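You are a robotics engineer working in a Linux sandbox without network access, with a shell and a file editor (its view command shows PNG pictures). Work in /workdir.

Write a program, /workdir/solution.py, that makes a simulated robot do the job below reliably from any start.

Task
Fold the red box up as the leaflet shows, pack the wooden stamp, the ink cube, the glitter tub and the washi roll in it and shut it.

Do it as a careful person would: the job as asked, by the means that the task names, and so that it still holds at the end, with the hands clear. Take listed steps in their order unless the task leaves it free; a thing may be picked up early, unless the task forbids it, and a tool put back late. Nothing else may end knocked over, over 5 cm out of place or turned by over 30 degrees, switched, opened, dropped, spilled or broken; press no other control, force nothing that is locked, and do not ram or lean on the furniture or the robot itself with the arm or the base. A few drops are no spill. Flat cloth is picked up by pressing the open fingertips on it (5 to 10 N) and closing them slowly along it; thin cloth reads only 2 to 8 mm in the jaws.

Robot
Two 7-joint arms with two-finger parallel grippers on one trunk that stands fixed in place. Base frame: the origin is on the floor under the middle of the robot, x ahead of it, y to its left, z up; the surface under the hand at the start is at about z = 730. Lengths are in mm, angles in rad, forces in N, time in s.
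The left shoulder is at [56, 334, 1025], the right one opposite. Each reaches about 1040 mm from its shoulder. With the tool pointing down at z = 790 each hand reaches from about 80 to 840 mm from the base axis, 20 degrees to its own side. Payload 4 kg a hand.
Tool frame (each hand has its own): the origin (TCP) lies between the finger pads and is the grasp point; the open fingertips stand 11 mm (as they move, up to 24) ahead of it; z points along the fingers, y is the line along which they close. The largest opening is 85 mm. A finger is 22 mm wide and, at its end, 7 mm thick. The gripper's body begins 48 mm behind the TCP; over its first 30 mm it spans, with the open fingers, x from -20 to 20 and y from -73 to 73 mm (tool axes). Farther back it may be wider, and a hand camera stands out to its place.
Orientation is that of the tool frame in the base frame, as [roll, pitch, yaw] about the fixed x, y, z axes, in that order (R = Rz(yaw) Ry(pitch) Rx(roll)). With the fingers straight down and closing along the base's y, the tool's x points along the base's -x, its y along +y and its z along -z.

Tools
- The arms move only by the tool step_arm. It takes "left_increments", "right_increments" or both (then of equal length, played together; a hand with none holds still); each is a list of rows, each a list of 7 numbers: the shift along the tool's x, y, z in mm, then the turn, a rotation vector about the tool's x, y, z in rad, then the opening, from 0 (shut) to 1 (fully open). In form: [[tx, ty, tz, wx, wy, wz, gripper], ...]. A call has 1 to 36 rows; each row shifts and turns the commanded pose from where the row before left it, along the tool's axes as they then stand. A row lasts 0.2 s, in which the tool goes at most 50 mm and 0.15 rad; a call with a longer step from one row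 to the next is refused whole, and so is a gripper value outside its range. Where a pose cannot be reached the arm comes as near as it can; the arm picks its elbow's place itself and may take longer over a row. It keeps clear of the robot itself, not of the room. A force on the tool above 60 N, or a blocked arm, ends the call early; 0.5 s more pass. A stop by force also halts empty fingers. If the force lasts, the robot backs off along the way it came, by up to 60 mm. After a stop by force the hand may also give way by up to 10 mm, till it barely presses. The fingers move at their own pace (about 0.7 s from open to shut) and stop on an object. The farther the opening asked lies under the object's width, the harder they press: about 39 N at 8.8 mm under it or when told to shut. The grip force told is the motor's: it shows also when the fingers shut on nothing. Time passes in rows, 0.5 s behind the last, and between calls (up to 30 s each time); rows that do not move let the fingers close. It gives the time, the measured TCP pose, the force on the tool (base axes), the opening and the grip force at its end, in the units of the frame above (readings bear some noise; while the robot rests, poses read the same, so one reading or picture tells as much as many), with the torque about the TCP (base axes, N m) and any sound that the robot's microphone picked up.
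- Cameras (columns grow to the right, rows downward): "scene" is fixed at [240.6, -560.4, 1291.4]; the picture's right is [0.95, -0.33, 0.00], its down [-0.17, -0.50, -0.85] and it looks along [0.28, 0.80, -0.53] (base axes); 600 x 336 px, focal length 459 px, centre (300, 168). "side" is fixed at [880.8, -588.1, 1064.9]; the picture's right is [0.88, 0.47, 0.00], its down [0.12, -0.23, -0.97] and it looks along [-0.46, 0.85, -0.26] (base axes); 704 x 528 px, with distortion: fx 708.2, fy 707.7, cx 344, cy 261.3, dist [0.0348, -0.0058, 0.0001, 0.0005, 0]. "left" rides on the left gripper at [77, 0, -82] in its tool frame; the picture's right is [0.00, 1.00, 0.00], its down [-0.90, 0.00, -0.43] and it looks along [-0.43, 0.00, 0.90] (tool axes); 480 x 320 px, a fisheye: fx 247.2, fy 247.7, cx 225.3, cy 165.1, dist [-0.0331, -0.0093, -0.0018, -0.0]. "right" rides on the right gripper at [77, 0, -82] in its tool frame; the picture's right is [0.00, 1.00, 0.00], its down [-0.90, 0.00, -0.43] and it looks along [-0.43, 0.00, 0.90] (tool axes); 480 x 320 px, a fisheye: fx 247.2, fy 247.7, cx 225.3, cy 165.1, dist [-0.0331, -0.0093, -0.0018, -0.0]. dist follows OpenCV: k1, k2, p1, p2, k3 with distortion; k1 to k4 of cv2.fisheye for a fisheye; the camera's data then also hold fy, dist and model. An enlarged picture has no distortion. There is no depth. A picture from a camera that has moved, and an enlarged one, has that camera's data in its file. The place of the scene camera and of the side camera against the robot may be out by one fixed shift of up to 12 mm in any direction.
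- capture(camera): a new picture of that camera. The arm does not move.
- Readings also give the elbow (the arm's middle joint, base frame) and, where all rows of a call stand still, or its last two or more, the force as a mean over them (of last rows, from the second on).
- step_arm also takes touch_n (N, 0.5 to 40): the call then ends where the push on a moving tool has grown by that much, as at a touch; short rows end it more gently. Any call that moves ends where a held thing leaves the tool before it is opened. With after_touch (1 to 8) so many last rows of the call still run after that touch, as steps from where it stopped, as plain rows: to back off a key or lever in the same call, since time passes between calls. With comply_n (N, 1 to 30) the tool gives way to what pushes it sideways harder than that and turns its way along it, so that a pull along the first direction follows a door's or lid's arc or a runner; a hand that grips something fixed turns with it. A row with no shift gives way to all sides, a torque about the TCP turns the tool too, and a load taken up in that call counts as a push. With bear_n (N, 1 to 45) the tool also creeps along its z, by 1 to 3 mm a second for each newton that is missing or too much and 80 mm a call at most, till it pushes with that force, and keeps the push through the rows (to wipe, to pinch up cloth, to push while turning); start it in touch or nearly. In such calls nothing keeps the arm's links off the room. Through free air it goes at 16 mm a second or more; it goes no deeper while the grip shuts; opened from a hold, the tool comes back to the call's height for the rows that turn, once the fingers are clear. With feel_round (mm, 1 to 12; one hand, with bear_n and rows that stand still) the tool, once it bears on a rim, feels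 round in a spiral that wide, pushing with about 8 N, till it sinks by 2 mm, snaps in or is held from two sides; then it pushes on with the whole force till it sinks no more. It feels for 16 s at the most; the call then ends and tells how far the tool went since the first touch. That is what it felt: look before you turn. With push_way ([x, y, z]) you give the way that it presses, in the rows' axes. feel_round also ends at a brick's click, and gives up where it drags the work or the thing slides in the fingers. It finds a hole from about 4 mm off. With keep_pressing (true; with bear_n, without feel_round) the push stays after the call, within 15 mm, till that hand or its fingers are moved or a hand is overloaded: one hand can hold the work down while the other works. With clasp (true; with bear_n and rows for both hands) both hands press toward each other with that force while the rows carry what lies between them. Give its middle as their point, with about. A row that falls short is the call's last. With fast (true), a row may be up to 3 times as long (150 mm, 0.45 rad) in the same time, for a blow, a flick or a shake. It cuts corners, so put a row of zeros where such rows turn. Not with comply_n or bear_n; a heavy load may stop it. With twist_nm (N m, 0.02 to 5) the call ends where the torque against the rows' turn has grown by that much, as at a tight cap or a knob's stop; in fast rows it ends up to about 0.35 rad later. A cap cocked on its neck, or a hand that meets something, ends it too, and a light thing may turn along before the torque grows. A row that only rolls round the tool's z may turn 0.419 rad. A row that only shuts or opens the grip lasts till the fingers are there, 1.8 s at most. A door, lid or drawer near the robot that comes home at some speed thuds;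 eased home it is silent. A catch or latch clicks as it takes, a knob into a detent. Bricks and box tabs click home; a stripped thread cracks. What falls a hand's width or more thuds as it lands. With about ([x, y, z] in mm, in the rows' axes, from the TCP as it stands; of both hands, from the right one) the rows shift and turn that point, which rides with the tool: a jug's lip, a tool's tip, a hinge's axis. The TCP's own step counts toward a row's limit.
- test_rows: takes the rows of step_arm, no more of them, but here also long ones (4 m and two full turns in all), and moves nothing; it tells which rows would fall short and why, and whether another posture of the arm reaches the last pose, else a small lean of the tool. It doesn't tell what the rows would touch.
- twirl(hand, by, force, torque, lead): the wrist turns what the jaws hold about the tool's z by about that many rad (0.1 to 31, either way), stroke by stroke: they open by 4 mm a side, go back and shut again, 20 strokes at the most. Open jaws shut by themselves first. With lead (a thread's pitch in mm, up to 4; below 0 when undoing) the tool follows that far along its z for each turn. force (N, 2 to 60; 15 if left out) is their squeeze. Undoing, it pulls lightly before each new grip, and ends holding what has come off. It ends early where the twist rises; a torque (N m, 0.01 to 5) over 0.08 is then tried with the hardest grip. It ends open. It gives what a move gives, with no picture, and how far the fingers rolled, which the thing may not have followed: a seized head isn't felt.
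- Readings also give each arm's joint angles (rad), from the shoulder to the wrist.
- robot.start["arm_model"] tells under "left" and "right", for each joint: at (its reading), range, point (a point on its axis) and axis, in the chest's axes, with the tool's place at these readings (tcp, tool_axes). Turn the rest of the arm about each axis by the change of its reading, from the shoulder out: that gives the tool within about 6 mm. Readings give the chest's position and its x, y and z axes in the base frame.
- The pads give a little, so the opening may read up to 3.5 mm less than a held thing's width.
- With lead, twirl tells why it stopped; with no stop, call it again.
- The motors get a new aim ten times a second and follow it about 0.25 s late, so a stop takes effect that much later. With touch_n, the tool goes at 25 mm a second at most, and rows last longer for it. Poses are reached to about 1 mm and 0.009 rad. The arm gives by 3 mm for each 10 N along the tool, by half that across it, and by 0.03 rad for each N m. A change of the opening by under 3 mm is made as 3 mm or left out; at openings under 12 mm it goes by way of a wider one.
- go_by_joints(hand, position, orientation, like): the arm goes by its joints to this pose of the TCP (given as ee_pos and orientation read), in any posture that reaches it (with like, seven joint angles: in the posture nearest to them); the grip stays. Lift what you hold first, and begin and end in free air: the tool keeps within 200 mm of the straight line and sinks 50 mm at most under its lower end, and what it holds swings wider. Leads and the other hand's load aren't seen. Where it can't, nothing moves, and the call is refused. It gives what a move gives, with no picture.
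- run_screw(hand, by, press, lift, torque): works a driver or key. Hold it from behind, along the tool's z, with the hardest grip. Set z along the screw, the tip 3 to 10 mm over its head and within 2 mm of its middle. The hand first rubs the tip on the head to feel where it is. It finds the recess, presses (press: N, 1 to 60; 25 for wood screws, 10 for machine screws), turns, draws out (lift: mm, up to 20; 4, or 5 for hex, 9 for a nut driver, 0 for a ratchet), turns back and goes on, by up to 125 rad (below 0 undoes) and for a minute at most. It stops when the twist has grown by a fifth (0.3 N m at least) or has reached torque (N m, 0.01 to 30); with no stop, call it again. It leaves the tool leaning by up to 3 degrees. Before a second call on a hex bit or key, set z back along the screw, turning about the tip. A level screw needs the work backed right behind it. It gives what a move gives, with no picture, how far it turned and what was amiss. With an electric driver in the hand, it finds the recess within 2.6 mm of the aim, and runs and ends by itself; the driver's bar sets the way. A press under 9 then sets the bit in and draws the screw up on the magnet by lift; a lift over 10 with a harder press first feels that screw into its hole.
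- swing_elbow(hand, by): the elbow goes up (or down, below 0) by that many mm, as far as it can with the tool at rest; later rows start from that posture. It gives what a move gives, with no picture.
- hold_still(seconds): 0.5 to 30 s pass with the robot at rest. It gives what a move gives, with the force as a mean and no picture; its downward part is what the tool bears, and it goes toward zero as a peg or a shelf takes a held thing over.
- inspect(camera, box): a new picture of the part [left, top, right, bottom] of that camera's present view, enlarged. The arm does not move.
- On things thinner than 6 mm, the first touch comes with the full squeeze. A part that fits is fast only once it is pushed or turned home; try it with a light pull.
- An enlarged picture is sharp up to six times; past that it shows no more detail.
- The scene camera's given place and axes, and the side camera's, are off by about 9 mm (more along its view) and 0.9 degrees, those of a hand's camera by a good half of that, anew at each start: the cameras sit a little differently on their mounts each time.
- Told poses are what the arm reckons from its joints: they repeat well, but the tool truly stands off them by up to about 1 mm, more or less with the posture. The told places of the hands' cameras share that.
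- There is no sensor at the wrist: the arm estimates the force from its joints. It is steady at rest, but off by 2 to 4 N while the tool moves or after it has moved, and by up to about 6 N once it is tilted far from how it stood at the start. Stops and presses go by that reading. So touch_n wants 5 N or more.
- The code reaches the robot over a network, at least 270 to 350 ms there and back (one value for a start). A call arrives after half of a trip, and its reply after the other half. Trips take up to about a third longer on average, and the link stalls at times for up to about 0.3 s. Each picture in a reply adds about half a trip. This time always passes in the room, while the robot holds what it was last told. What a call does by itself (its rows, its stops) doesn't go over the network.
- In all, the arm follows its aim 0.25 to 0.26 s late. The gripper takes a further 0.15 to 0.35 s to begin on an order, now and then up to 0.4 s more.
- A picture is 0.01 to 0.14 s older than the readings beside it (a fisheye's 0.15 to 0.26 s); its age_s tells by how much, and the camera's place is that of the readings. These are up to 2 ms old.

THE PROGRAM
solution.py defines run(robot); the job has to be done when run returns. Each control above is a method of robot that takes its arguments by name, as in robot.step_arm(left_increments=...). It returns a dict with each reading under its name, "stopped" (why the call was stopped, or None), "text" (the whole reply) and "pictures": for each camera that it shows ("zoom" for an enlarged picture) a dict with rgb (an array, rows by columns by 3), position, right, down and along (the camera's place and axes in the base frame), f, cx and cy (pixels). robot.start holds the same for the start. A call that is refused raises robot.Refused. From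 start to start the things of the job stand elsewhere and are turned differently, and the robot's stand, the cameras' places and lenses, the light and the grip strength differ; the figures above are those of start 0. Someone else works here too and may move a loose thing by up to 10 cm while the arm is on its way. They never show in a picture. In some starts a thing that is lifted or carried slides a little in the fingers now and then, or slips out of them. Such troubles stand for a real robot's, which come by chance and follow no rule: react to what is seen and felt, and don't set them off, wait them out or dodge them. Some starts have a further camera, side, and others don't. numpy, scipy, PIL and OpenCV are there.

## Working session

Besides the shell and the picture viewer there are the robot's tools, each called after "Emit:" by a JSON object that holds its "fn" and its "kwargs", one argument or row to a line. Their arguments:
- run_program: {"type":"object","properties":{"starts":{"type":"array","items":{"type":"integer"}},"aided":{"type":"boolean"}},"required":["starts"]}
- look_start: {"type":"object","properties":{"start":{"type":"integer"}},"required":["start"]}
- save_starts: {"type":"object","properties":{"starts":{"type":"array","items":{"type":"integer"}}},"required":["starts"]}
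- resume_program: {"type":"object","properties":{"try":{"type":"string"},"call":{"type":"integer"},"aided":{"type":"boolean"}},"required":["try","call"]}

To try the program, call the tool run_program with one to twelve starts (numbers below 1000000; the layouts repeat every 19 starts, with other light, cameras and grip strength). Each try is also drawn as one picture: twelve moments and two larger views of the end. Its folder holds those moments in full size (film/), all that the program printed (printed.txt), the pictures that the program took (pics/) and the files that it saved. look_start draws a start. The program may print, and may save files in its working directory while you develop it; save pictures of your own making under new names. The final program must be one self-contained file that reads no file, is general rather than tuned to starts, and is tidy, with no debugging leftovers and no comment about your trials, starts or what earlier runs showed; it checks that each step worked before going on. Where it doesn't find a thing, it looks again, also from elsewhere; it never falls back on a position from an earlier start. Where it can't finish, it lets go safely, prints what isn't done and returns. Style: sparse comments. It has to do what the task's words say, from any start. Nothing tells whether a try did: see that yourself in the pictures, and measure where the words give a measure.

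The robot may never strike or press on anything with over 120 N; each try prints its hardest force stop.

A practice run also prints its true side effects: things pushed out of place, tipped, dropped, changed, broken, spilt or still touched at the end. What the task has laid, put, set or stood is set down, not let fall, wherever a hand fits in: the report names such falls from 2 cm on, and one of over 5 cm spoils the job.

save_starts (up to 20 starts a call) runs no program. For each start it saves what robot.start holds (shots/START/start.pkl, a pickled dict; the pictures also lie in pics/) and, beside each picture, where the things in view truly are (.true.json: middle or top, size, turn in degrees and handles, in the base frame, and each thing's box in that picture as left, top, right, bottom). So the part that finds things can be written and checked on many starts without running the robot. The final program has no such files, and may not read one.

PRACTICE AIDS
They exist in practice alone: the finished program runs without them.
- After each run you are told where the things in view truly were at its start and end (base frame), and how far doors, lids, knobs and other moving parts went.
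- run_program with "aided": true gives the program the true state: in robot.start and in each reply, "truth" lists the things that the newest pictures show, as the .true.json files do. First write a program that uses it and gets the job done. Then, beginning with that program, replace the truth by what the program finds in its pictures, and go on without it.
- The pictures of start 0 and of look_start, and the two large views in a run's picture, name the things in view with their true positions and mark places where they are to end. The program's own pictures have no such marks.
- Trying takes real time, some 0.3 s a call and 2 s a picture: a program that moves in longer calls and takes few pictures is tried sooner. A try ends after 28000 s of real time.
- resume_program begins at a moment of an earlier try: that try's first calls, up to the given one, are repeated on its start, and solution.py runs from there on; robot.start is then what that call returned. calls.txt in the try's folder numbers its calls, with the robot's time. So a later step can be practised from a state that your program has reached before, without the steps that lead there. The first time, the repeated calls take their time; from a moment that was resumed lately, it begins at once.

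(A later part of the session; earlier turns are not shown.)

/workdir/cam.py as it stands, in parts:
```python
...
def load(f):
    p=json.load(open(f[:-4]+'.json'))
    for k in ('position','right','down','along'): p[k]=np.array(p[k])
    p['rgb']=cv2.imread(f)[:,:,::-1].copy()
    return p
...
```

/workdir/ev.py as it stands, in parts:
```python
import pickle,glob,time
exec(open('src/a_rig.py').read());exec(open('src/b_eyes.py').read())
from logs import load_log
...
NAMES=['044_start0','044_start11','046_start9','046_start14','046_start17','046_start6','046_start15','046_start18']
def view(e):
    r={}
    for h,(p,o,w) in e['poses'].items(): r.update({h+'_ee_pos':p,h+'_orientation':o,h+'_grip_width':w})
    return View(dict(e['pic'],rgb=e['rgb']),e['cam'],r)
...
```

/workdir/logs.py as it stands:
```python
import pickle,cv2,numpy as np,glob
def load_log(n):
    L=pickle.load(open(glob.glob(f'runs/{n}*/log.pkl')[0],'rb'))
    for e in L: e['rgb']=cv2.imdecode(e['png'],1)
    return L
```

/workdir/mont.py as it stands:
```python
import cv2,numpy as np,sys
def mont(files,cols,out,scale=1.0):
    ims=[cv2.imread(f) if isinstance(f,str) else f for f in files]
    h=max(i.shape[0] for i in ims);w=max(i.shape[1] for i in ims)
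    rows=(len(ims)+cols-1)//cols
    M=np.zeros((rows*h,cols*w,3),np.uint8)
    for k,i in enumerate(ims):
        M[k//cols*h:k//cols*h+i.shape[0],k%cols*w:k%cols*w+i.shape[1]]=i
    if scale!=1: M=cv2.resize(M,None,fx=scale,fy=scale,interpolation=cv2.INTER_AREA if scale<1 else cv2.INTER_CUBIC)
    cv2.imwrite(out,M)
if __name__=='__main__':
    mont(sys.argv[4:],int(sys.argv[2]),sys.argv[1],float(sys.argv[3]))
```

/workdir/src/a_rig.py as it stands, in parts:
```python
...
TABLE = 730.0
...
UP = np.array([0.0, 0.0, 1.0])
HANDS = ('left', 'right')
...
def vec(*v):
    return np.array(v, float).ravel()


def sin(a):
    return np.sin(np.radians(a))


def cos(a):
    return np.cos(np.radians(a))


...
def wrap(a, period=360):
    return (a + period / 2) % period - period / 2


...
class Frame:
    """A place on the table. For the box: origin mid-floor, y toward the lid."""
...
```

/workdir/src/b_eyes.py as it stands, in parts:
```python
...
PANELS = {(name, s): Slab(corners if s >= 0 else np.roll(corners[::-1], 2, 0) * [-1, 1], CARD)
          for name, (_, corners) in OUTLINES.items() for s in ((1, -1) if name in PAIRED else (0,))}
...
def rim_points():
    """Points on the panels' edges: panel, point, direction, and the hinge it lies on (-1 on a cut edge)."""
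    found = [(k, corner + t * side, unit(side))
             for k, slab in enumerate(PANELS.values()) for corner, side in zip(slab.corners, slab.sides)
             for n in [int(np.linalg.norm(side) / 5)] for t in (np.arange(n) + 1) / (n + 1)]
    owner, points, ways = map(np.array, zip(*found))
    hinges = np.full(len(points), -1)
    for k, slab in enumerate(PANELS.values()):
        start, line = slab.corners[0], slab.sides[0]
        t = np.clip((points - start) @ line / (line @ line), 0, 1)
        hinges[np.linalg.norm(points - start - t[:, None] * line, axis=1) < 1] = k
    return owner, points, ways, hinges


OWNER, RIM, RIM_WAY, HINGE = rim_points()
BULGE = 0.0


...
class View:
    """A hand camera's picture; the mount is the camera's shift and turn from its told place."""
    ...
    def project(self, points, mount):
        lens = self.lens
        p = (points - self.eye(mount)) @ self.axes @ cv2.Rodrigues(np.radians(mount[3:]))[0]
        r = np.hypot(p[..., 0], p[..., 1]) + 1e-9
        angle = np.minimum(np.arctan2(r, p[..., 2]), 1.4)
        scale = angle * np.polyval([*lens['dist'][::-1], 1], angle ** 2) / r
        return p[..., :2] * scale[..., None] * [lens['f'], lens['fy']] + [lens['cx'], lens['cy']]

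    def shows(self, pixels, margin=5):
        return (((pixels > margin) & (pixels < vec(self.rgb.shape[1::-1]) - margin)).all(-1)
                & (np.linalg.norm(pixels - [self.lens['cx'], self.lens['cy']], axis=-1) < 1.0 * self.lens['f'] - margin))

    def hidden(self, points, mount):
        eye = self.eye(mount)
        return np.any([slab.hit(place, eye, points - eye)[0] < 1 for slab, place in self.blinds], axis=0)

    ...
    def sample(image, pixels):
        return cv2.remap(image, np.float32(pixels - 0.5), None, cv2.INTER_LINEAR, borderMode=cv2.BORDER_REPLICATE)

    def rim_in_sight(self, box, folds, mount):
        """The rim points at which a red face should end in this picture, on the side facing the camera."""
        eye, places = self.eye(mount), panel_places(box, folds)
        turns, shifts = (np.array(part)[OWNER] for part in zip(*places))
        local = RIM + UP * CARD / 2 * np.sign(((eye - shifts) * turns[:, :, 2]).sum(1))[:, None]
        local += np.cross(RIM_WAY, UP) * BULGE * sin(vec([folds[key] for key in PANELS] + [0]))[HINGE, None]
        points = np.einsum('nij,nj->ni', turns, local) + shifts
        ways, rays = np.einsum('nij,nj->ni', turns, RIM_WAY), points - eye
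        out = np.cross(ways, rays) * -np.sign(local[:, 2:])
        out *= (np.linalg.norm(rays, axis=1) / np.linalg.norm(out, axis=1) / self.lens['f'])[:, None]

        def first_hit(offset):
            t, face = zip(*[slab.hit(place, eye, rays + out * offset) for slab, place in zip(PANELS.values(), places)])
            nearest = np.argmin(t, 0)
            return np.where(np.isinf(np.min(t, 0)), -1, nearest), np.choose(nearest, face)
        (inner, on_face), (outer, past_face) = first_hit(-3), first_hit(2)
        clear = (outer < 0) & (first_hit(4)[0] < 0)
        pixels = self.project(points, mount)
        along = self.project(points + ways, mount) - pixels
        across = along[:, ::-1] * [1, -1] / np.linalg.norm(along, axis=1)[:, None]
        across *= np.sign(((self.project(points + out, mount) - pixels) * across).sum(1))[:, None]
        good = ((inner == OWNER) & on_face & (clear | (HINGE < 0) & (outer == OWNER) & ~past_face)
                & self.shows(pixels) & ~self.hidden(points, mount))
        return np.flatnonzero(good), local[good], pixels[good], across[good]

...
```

View /workdir/v/m.png

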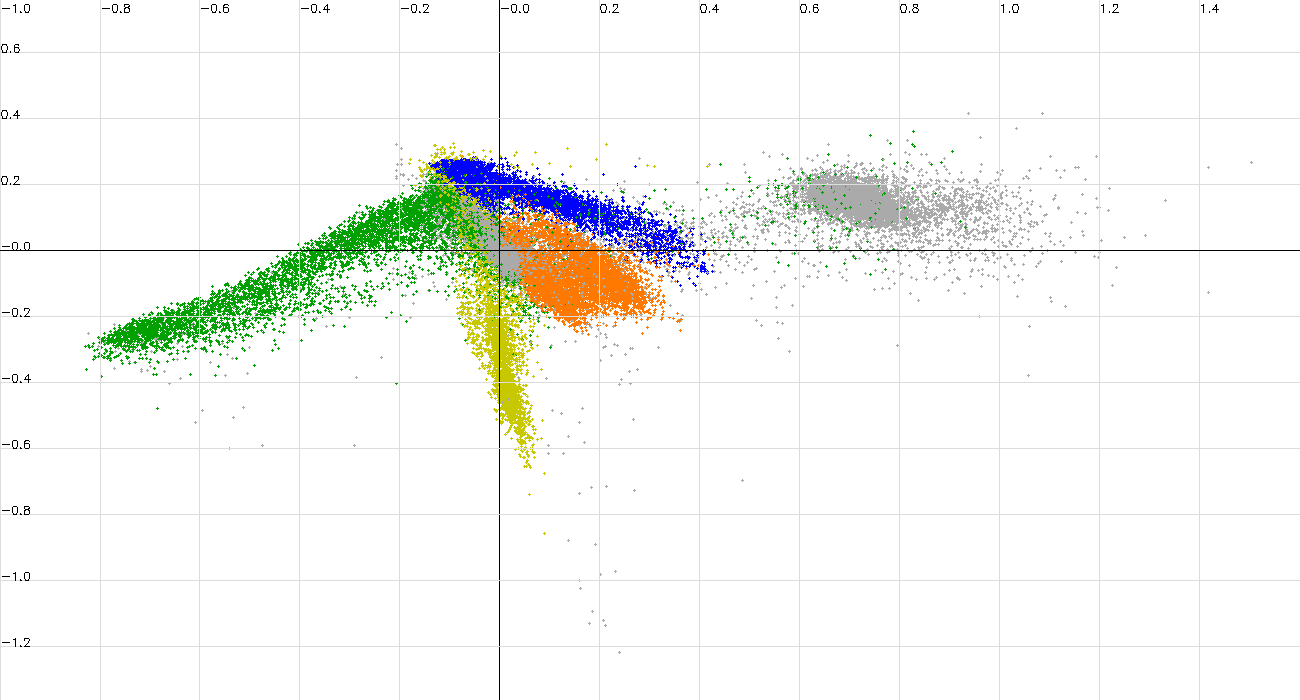

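```bash
cd /workdir && export PYTHONPATH=.:$PYTHONPATH && python - <<'EOF'
s=open('src/b_eyes.py').read()
s=s.replace("\nBULGE = 0.0","").replace("        local += np.cross(RIM_WAY, UP) * BULGE * sin(vec([folds[key] for key in PANELS] + [0]))[HINGE, None]\n","")
s=s.replace("and the hinge it lies on (-1 on a cut edge).","and whether the edge is cut there.")
s=s.replace('''    hinges = np.full(len(points), -1)
    for k, slab in enumerate(PANELS.values()):''','''    cut = np.ones(len(points), bool)
    for slab in PANELS.values():''').replace("hinges[np.linalg.norm(points - start - t[:, None] * line, axis=1) < 1] = k","cut &= np.linalg.norm(points - start - t[:, None] * line, axis=1) > 1").replace("ways, hinges","ways, cut").replace("RIM_WAY, HINGE","RIM_WAY, CUT").replace("(HINGE < 0)","CUT")
s=s.replace('''    def rim_in_sight(self''','''    def level(self, image, mount, xs, ys, height):
        """The image as seen on a level grid, and where it is seen at all."""
        points = np.stack(np.broadcast_arrays(xs[:, None], ys, TABLE + height), -1)
        pixels = self.project(points, mount)
        seen = self.shows(pixels, 2)
        seen[seen] = ~self.hidden(points[seen], mount)
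        return self.sample(image, pixels), seen

    def rim_in_sight(self''')
s+='''
# ---------------------------------------------------------------- the four things

KINDS = {'wooden stamp': (36, 46, 21), 'ink cube': (34, 34, 19), 'glitter tub': (40, 40, 22), 'washi roll': (42, 42, 20)}
ROUND = ('glitter tub', 'washi roll')


def ramp(x, low, high):
    return np.clip((x - low) / (high - low), 0, 1)


def hues(rgb):
    """Log ratios of red and blue to green, and log brightness."""
    log = np.log(cv2.GaussianBlur(rgb, (0, 0), 0.7) + 6)
    return np.dstack([log[..., 0] - log[..., 1], log[..., 2] - log[..., 1], log.mean(-1)])


def likeness(hue):
    """How much each pixel looks like each thing, and like bare table or card; hue is relative to the table's."""
    u, v, light = np.moveaxis(hue, -1, 0)
    pale, yellow, card = ramp(v + 0.5 * u, 0.09, 0.16), ramp(-v - 0.8 * u, 0.15, 0.3), ramp(u, 0.4, 0.55)
    return np.float32(np.dstack([
        ramp(u - 0.5 * v, 0.07, 0.14) * (1 - pale) * (1 - yellow) * (1 - card),
        pale * (1 - card) * ramp(light - cv2.GaussianBlur(light, (0, 0), 25), -0.7, -0.4),
        yellow * ramp(u, -0.3, -0.15),
        ramp(-u, 0.2, 0.4),
        np.maximum(card, ramp(np.hypot(u, v), 0.2, 0.12))]))


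def stencil(name, yaw, eye):
    """The thing's coloured parts as seen from the eye (relative to the middle of its top), in mm cells."""
    a, b, height = KINDS[name]
    angles = np.arange(0, 360, 15)
    circle = np.c_[cos(angles), sin(angles)]
    if name in ROUND:
        top = circle * (14.5 if name == 'glitter tub' else a / 2)
    else:
        top = np.array([(a, b), (-a, b), (-a, -b), (a, -b)]) / 2 @ Frame(0, 0, yaw).axes[:2, :2].T
    depth = {'glitter tub': 0, 'ink cube': 12}.get(name, height)
    foot = top + (eye[:2] - top) * depth / (eye[2] + depth)
    mask = np.zeros((101, 101), np.float32)
    cv2.fillConvexPoly(mask, cv2.convexHull(np.int32((np.r_[top, foot][:, ::-1] + 50) * 16)), 1, shift=4)
    around = cv2.blur(mask, (21, 21)) * (cv2.blur(mask, (7, 7)) == 0) > 0
    if name == 'washi roll':
        cv2.circle(mask, (50, 50), 14, 0, -1)
    return mask, around


def sight(view, mount, looks, name, spot):
    """Fits the thing's outline near the spot; returns how well it fits, and its place."""
    kind, height = list(KINDS).index(name), KINDS[name][2]
    steps = np.arange(-64.0, 65)
    patch, seen = view.level(np.ascontiguousarray(looks[..., [kind, -1]]), mount, spot[0] + steps, spot[1] + steps, height)
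    own, ground = patch[..., 0], patch[..., 1]
    evidence, eye = np.float32((own - 0.45) * seen), view.eye(mount) - vec(*spot, TABLE + height)
    fits = []
    for yaw in [0] if name in ROUND else np.arange(0, 180 if name == 'wooden stamp' else 90, 3):
        mask, around = stencil(name, yaw, eye)
        scores = cv2.matchTemplate(evidence, mask, cv2.TM_CCORR)
        fits.append((scores.max(), yaw, np.unravel_index(scores.argmax(), scores.shape)))
    _, yaw, (i, j) = max(fits)
    mask, around = stencil(name, yaw, eye)
    part = np.s_[i:i + 101, j:j + 101]
    around &= seen[part]
    if around.sum() < 300:
        return 0, None
    fill = (own * seen)[part][mask > 0].mean() * (1 - own[part][around].mean())
    return fill * (0.4 + 0.6 * ground[part][around].mean()), Frame(spot[0] + i - 14, spot[1] + j - 14, yaw)


def sightings(view, mount, table_hue, names):
    xs, ys = np.arange(290.0, 770, 3), np.arange(-600.0, 540, 3)
    looks = likeness(hues(view.rgb) - table_hue)
    flat, seen = view.level(np.ascontiguousarray(looks[..., :4]), mount, xs, ys, 15)
    eye = view.eye(mount)
    seen &= np.hypot(xs[:, None] - eye[0], ys - eye[1]) < 1.5 * (eye[2] - TABLE)
    flat *= seen[..., None]
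    blobs = cv2.GaussianBlur(flat, (0, 0), 3.5) - cv2.GaussianBlur(flat, (0, 0), 10)
    for name in names:
        blob = blobs[..., list(KINDS).index(name)].copy()
        for _ in range(3):
            i, j = np.unravel_index(blob.argmax(), blob.shape)
            if blob[i, j] < 0.15:
                break
            cv2.circle(blob, (int(j), int(i)), 12, 0, -1)
            score, place = sight(view, mount, looks, name, (xs[i], ys[j]))
            if score:
                yield name, score, place, np.linalg.norm(place.origin - eye)
'''
open('src/b_eyes.py','w').write(s)
EOF
cat >> ev.py <<'EOF'
def tablehue(v,m,old=None):
    f,seen=v.level(hues(v.rgb),m,np.arange(330.,690,8),np.arange(-480.,400,8),0)
    f=f[seen];f=f[(f[:,0]<.5)&(f[:,1]<-.1)]
    return np.r_[np.median(f[:,:2],0),0] if len(f)>300 else old
def startviews(k):
    S=pickle.load(open(f'shots/{k}/start.pkl','rb'));import json;T={}
    for f in glob.glob(f'shots/{k}/pics/*.true.json'):
        d=json.load(open(f))
        for t in d if isinstance(d,list) else d['things']: T[t['name']]=t
    return [View(S['pictures'][h],h,S) for h in HANDS],T
EOF
cat > v/t6.py <<'EOF'
exec(open('ev.py').read())
M=pickle.load(open('v/mounts.pkl','rb'));R=[]
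def do(tag,v,m,ref,T):
    S=list(sightings(v,m,ref,KINDS));e=v.eye(m)
    for k in KINDS:
        t=T.get(k)
        if t and t['centre'][2]>748: continue
        hit=False
        for n,sc,pl,d in S:
            if n!=k: continue
            err=np.hypot(pl.x-t['centre'][0],pl.y-t['centre'][1]) if t else 999
            hit|=err<20;R.append((tag,k,sc,err,wrap(pl.yaw-t['yaw'],180 if k[1]=='o' else 90) if t and k not in ROUND else 0,d,pl.x,pl.y))
        if t and not hit:
            c=vec(t['centre']);P=c+np.array([[0,0,0],[22,0,0],[-22,0,0],[0,22,0],[0,-22,0]])
            if v.shows(v.project(P,m)).all() and not v.hidden(P,m).any() and np.hypot(*(c-e)[:2])<1.4*(e[2]-730): R.append((tag,k,0,0,0,np.linalg.norm(c-e),*c[:2]))
t0=time.time()
for k in range(19):
    V,T=startviews(k)
    for v in V: do(f's{k}{v.hand[0]}',v,np.zeros(6),tablehue(v,np.zeros(6)),T)
print((time.time()-t0)/38)
for n in NAMES:
    L=load_log(n);ref={}
    for i,e in enumerate(L):
        v=view(e);m=M[n][e['cam']];ref[v.hand]=tablehue(v,m,ref.get(v.hand))
        if e['step'] in('find_all','lay_blank','pack') or e['step']=='calibrate' and i%3==0: do(f'{n}:{i}',v,m,ref[v.hand],e['truth'])
pickle.dump(R,open('v/R.pkl','wb'))
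EOF
cat > v/t7.py <<'EOF'
import pickle,numpy as np
R=pickle.load(open('v/R.pkl','rb'));np.set_printoptions(precision=2,suppress=True,linewidth=200)
for k in ['wooden stamp','ink cube','glitter tub','washi roll']:
    T=[r for r in R if r[1]==k and r[3]<20];F=[r for r in R if r[1]==k and r[3]>=20]
    print(k,len(T),'true pct',np.percentile([r[2] for r in T],[2,5,10,25,50,90]))
    for lo,hi in((0,260),(260,380),(380,999)):
        A=np.array([r[2:6] for r in T if r[0][0]!='s' and lo<r[5]<hi and r[2]>.45])
        if len(A): print('  d',lo,len(A),'err',np.percentile(A[:,1],[50,90,100]),'yaw',np.percentile(abs(A[:,2]),[50,90,100]))
    print('  low',[(r[0],round(float(r[2]),2),int(r[5])) for r in sorted(T,key=lambda r:r[2])[:8]])
    print('  false',[(r[0],round(float(r[2]),2),int(r[3]),int(r[6]),int(r[7])) for r in sorted(F,key=lambda r:-r[2])[:6]])
EOF
python v/t6.py && python v/t7.py
```

```text
0.4746485948562622
wooden stamp 257 true pct [0.13 0.27 0.35 0.45 0.72 0.9 ]
  d 0 68 err [ 2.24  3.76 12.04] yaw [ 1.  3. 14.]
  d 260 42 err [ 2.83  7.96 16.64] yaw [ 4. 11. 83.]
  d 380 52 err [ 2.53 10.82 16.97] yaw [ 5.  24.5 86. ]
  low [('s8l', 0.0, 527), ('s15r', 0.0, 479), ('046_start18:15', 0.0, 474), ('046_start18:17', 0.0, 474), ('044_start0:75', 0.1, 276), ('044_start0:65', 0.12, 253), ('046_start14:11', 0.15, 506), ('046_start17:2', 0.18, 244)]
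  false [('s13l', 0.69, 30, 626, -163), ('s13l', 0.58, 42, 619, -152), ('s7r', 0.51, 25, 622, 152), ('044_start11:68', 0.47, 153, 558, 57), ('046_start9:17', 0.43, 538, 749, 221), ('044_start11:68', 0.43, 144, 541, 56)]
ink cube 207 true pct [0.28 0.41 0.58 0.72 0.82 0.96]
  d 0 70 err [1.41 3.16 4.24] yaw [1. 3. 4.]
  d 260 40 err [2.   4.14 7.21] yaw [ 2.   8.1 18. ]
  d 380 58 err [2.91 6.4  7.81] yaw [ 3.5  9.  11. ]
  low [('s15l', 0.18, 580), ('046_start9:23', 0.19, 316), ('046_start14:19', 0.2, 416), ('046_start17:24', 0.27, 286), ('s15r', 0.27, 498), ('046_start17:36', 0.29, 311), ('046_start9:5', 0.32, 300), ('046_start18:76', 0.33, 288)]
  false [('s2l', 0.62, 22, 672, -9), ('046_start15:1', 0.45, 437, 688, -274), ('044_start11:5', 0.42, 130, 759, 92), ('044_start11:79', 0.42, 274, 755, 105), ('044_start11:5', 0.38, 210, 754, 3), ('046_start17:4', 0.38, 100, 727, 169)]
glitter tub 138 true pct [0.21 0.24 0.34 0.64 0.75 0.85]
  d 0 32 err [1.   2.24 5.  ] yaw [0. 0. 0.]
  d 260 15 err [2.24 2.79 3.16] yaw [0. 0. 0.]
  d 380 38 err [2.   3.16 6.71] yaw [0. 0. 0.]
  low [('s8l', 0.0, 594), ('046_start9:14', 0.21, 427), ('046_start9:20', 0.21, 427), ('046_start9:10', 0.21, 427), ('046_start9:12', 0.22, 427), ('046_start9:16', 0.22, 427), ('046_start9:22', 0.23, 427), ('046_start6:7', 0.24, 260)]
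  false [('046_start17:24', 0.72, 39, 580, 306), ('046_start15:15', 0.72, 28, 628, 248), ('046_start17:36', 0.7, 38, 571, 309), ('046_start9:21', 0.7, 32, 566, 253), ('046_start17:28', 0.7, 39, 578, 306), ('s16r', 0.7, 54, 460, 268)]
washi roll 215 true pct [0.19 0.27 0.3  0.54 0.69 0.82]
  d 0 74 err [ 1.41  5.83 10.63] yaw [0. 0. 0.]
  d 260 33 err [3.   6.08 9.06] yaw [0. 0. 0.]
  d 380 41 err [ 2.    4.47 10.3 ] yaw [0. 0. 0.]
  low [('046_start14:33', 0.1, 509), ('046_start17:42', 0.12, 451), ('046_start14:15', 0.16, 399), ('046_start6:15', 0.18, 518), ('046_start6:17', 0.19, 518), ('046_start18:13', 0.21, 363), ('046_start18:2', 0.21, 304), ('046_start17:23', 0.21, 312)]
  false [('044_start0:65', 0.27, 21, 393, -470)]
```

```bash
cd /workdir && export PYTHONPATH=.:$PYTHONPATH && cat > v/t8.py <<'EOF'
import sys
exec(open('ev.py').read())
M=pickle.load(open('v/mounts.pkl','rb'));ims=[];C={}
for a in sys.argv[1:]:
    if a[0]=='s':
        V,T=startviews(int(a[1:-1]));v=V[a[-1]=='r'];m=np.zeros(6);ref=tablehue(v,m)
    else:
        n,i=a.split(':');L=C.setdefault(n,None) or load_log(n);C[n]=L;e=L[int(i)];v=view(e);m=M[n][v.hand];T=e['truth'];ref=None
        for e2 in L[:int(i)+1][::-1]:
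            if e2['cam']==v.hand and ref is None: ref=tablehue(view(e2),m)
    lk=likeness(hues(v.rgb)-ref)
    im=np.uint8((lk[...,:4]@np.array([[0,120,255],[255,120,120],[0,255,255],[0,200,0]])+lk[...,4:]*40).clip(0,255));src=np.uint8(v.rgb)[:,:,::-1].copy()
    for n_,sc,pl,d in sightings(v,m,ref,KINDS):
        if sc>.25:
            p=v.project(pl.origin+UP*20,m).astype(int);cv2.circle(src,tuple(p),2,(255,0,0),-1);cv2.putText(src,'%s%.2f'%(n_[:2],sc),tuple(p+[8,12]),0,.35,(255,255,0))
    cv2.putText(src,a,(2,12),0,.45,(0,255,0));ims+=[src,im]
mont(ims,4,'v/m.png',.85)
EOF
python v/t8.py 044_start0:75 046_start17:2 s13l 044_start11:68 046_start17:24 046_start9:23 046_start18:2 046_start6:7 s2l 046_start15:1
```

```text
(no output)
```

View /workdir/v/m.png

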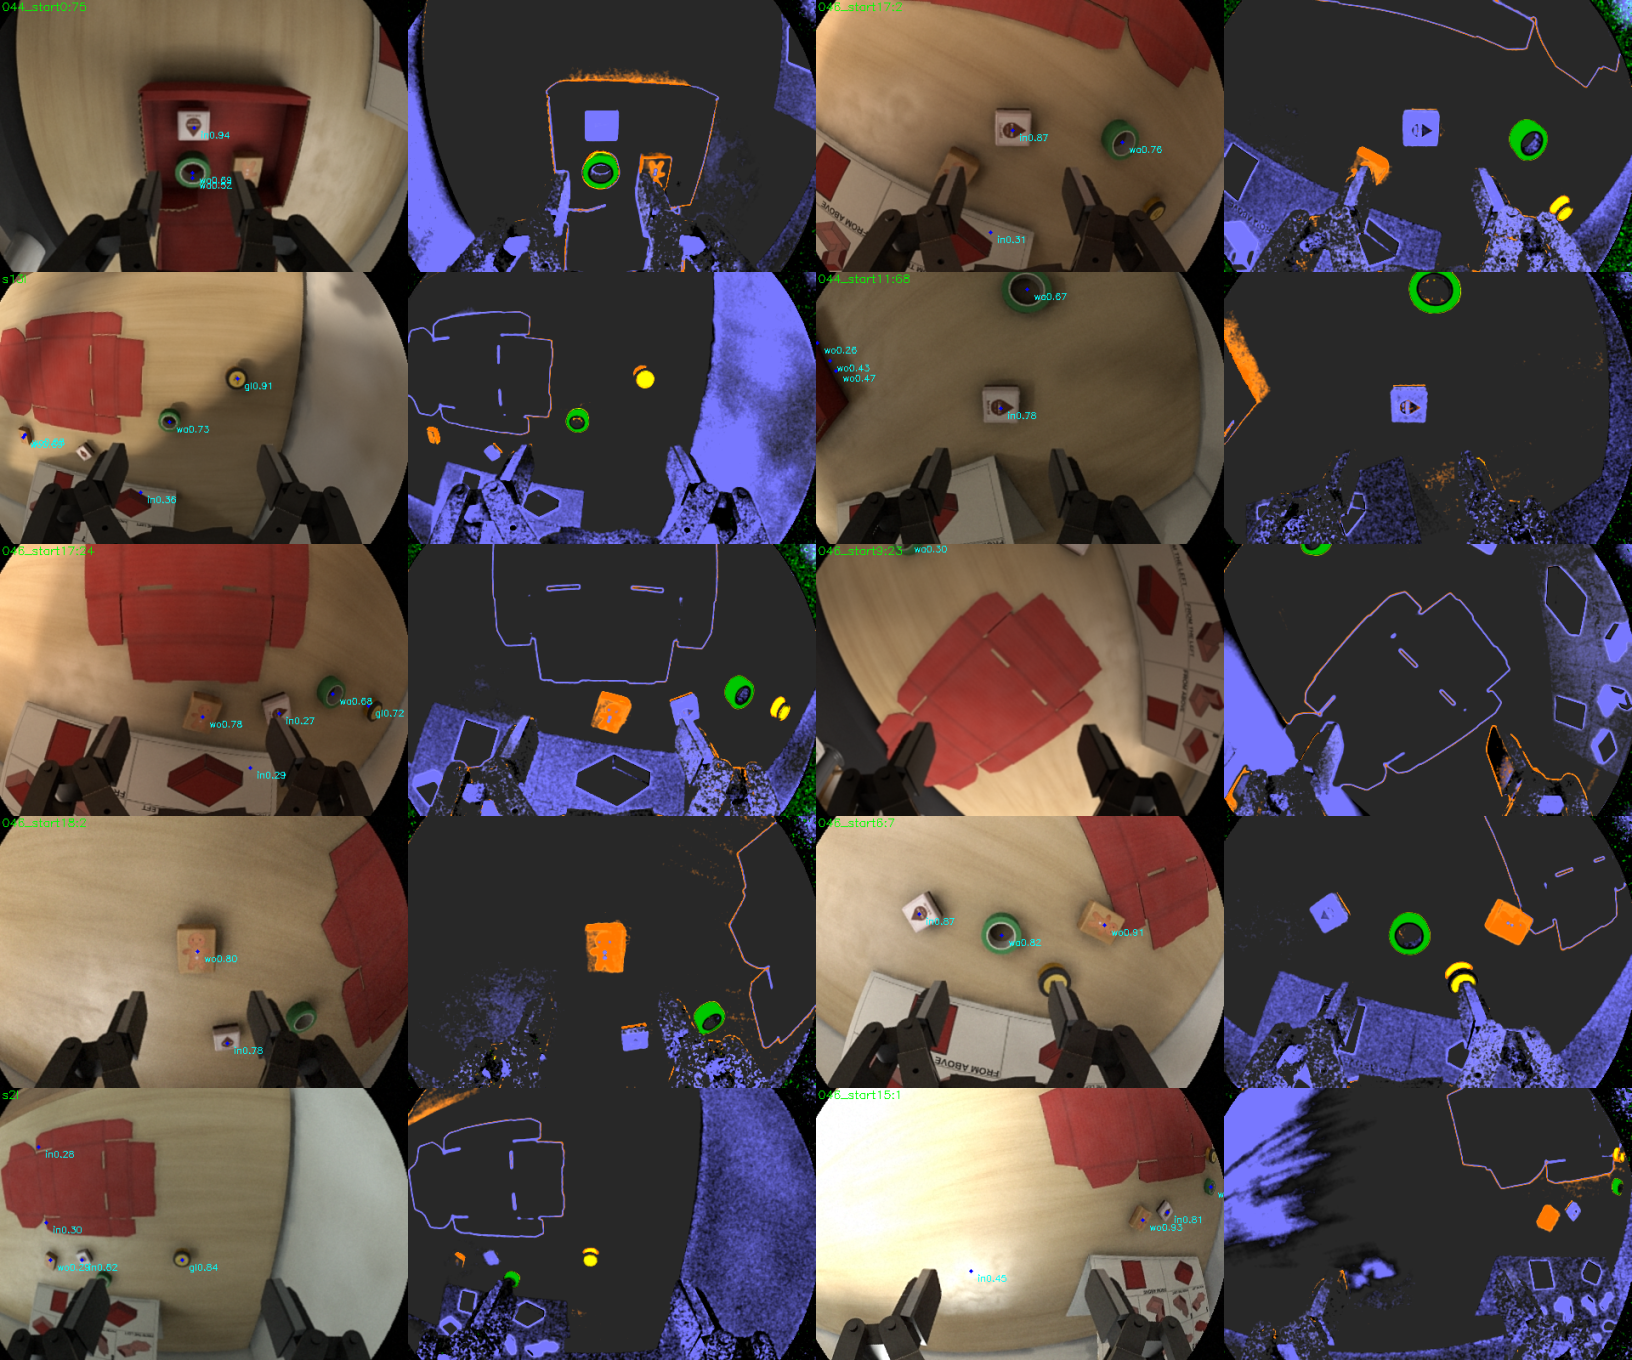

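```bash
cd /workdir && export PYTHONPATH=.:$PYTHONPATH && cat > v/t9.py <<'EOF'
exec(open('ev.py').read())
xs,ys=np.arange(300.,720,4),np.arange(-500.,420,4);ims=[]
def om(v):
    f,seen=v.level(v.rgb,np.zeros(6),xs,ys,0);return np.uint8(f*seen[...,None])[::-1,::-1,::-1],(f[...,0]>=250)[seen].mean(),(f[...,1]>=250)[seen].mean(),np.percentile(f[...,1][seen],[10,90])
for k in range(19):
    V,T=startviews(k);o=[om(v) for v in V];print(k,*['%.2f %.2f %s'%a[1:] for a in o],end=' | ');ims.append(o[1][0])
L=load_log('046_start15')
ims+=[om(view(e))[0] for e in L if e['cam']=='right'][:17]
mont(ims,6,'v/m.png',1.1)
EOF
python v/t9.py
```

```text
0 0.00 0.00 [ 50.5 181. ] 0.00 0.00 [ 47.7 177.6] | 1 0.00 0.00 [ 42.9 160.1] 0.00 0.00 [ 52.6 201.2] | 2 0.00 0.00 [ 49.5 161.9] 0.00 0.00 [ 51.5 193. ] | 3 0.00 0.00 [ 54.4 170. ] 0.00 0.00 [ 50.2 182.6] | 4 0.04 0.00 [ 75.4 192.4] 0.00 0.00 [ 67.9 217.9] | 5 0.00 0.00 [ 51.9 185.4] 0.18 0.00 [ 58.3 231. ] | 6 0.00 0.00 [ 56.6 191.8] 0.00 0.00 [ 99.5 135. ] | 7 0.00 0.00 [ 51.6 151.4] 0.00 0.00 [ 49. 178.] | 8 0.03 0.00 [ 62.5 178.9] 0.00 0.00 [ 51.  183.8] | 9 0.17 0.00 [ 59.7 225.5] 0.30 0.00 [ 57.5 231. ] | 10 0.00 0.00 [ 30.4 136.7] 0.12 0.00 [ 46.9 214. ] | 11 0.00 0.00 [30.8 91. ] 0.00 0.00 [ 25.6 164.4] | 12 0.00 0.00 [ 48.8 173.9] 0.00 0.00 [ 43.2 184. ] | 13 0.00 0.00 [ 52.6 156.2] 0.15 0.00 [ 58.2 216.9] | 14 0.00 0.00 [ 38.7 160. ] 0.00 0.00 [ 44.4 194.6] | 15 0.09 0.00 [ 44.8 217.3] 0.32 0.21 [ 38.3 254.3] | 16 0.00 0.00 [ 49.  141.2] 0.00 0.00 [ 55.  186.9] | 17 0.00 0.00 [ 45.  114.4] 0.00 0.00 [ 35.7 192.9] | 18 0.00 0.00 [ 35.2 180.7] 0.00 0.00 [ 38.1 181.3] | 
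```

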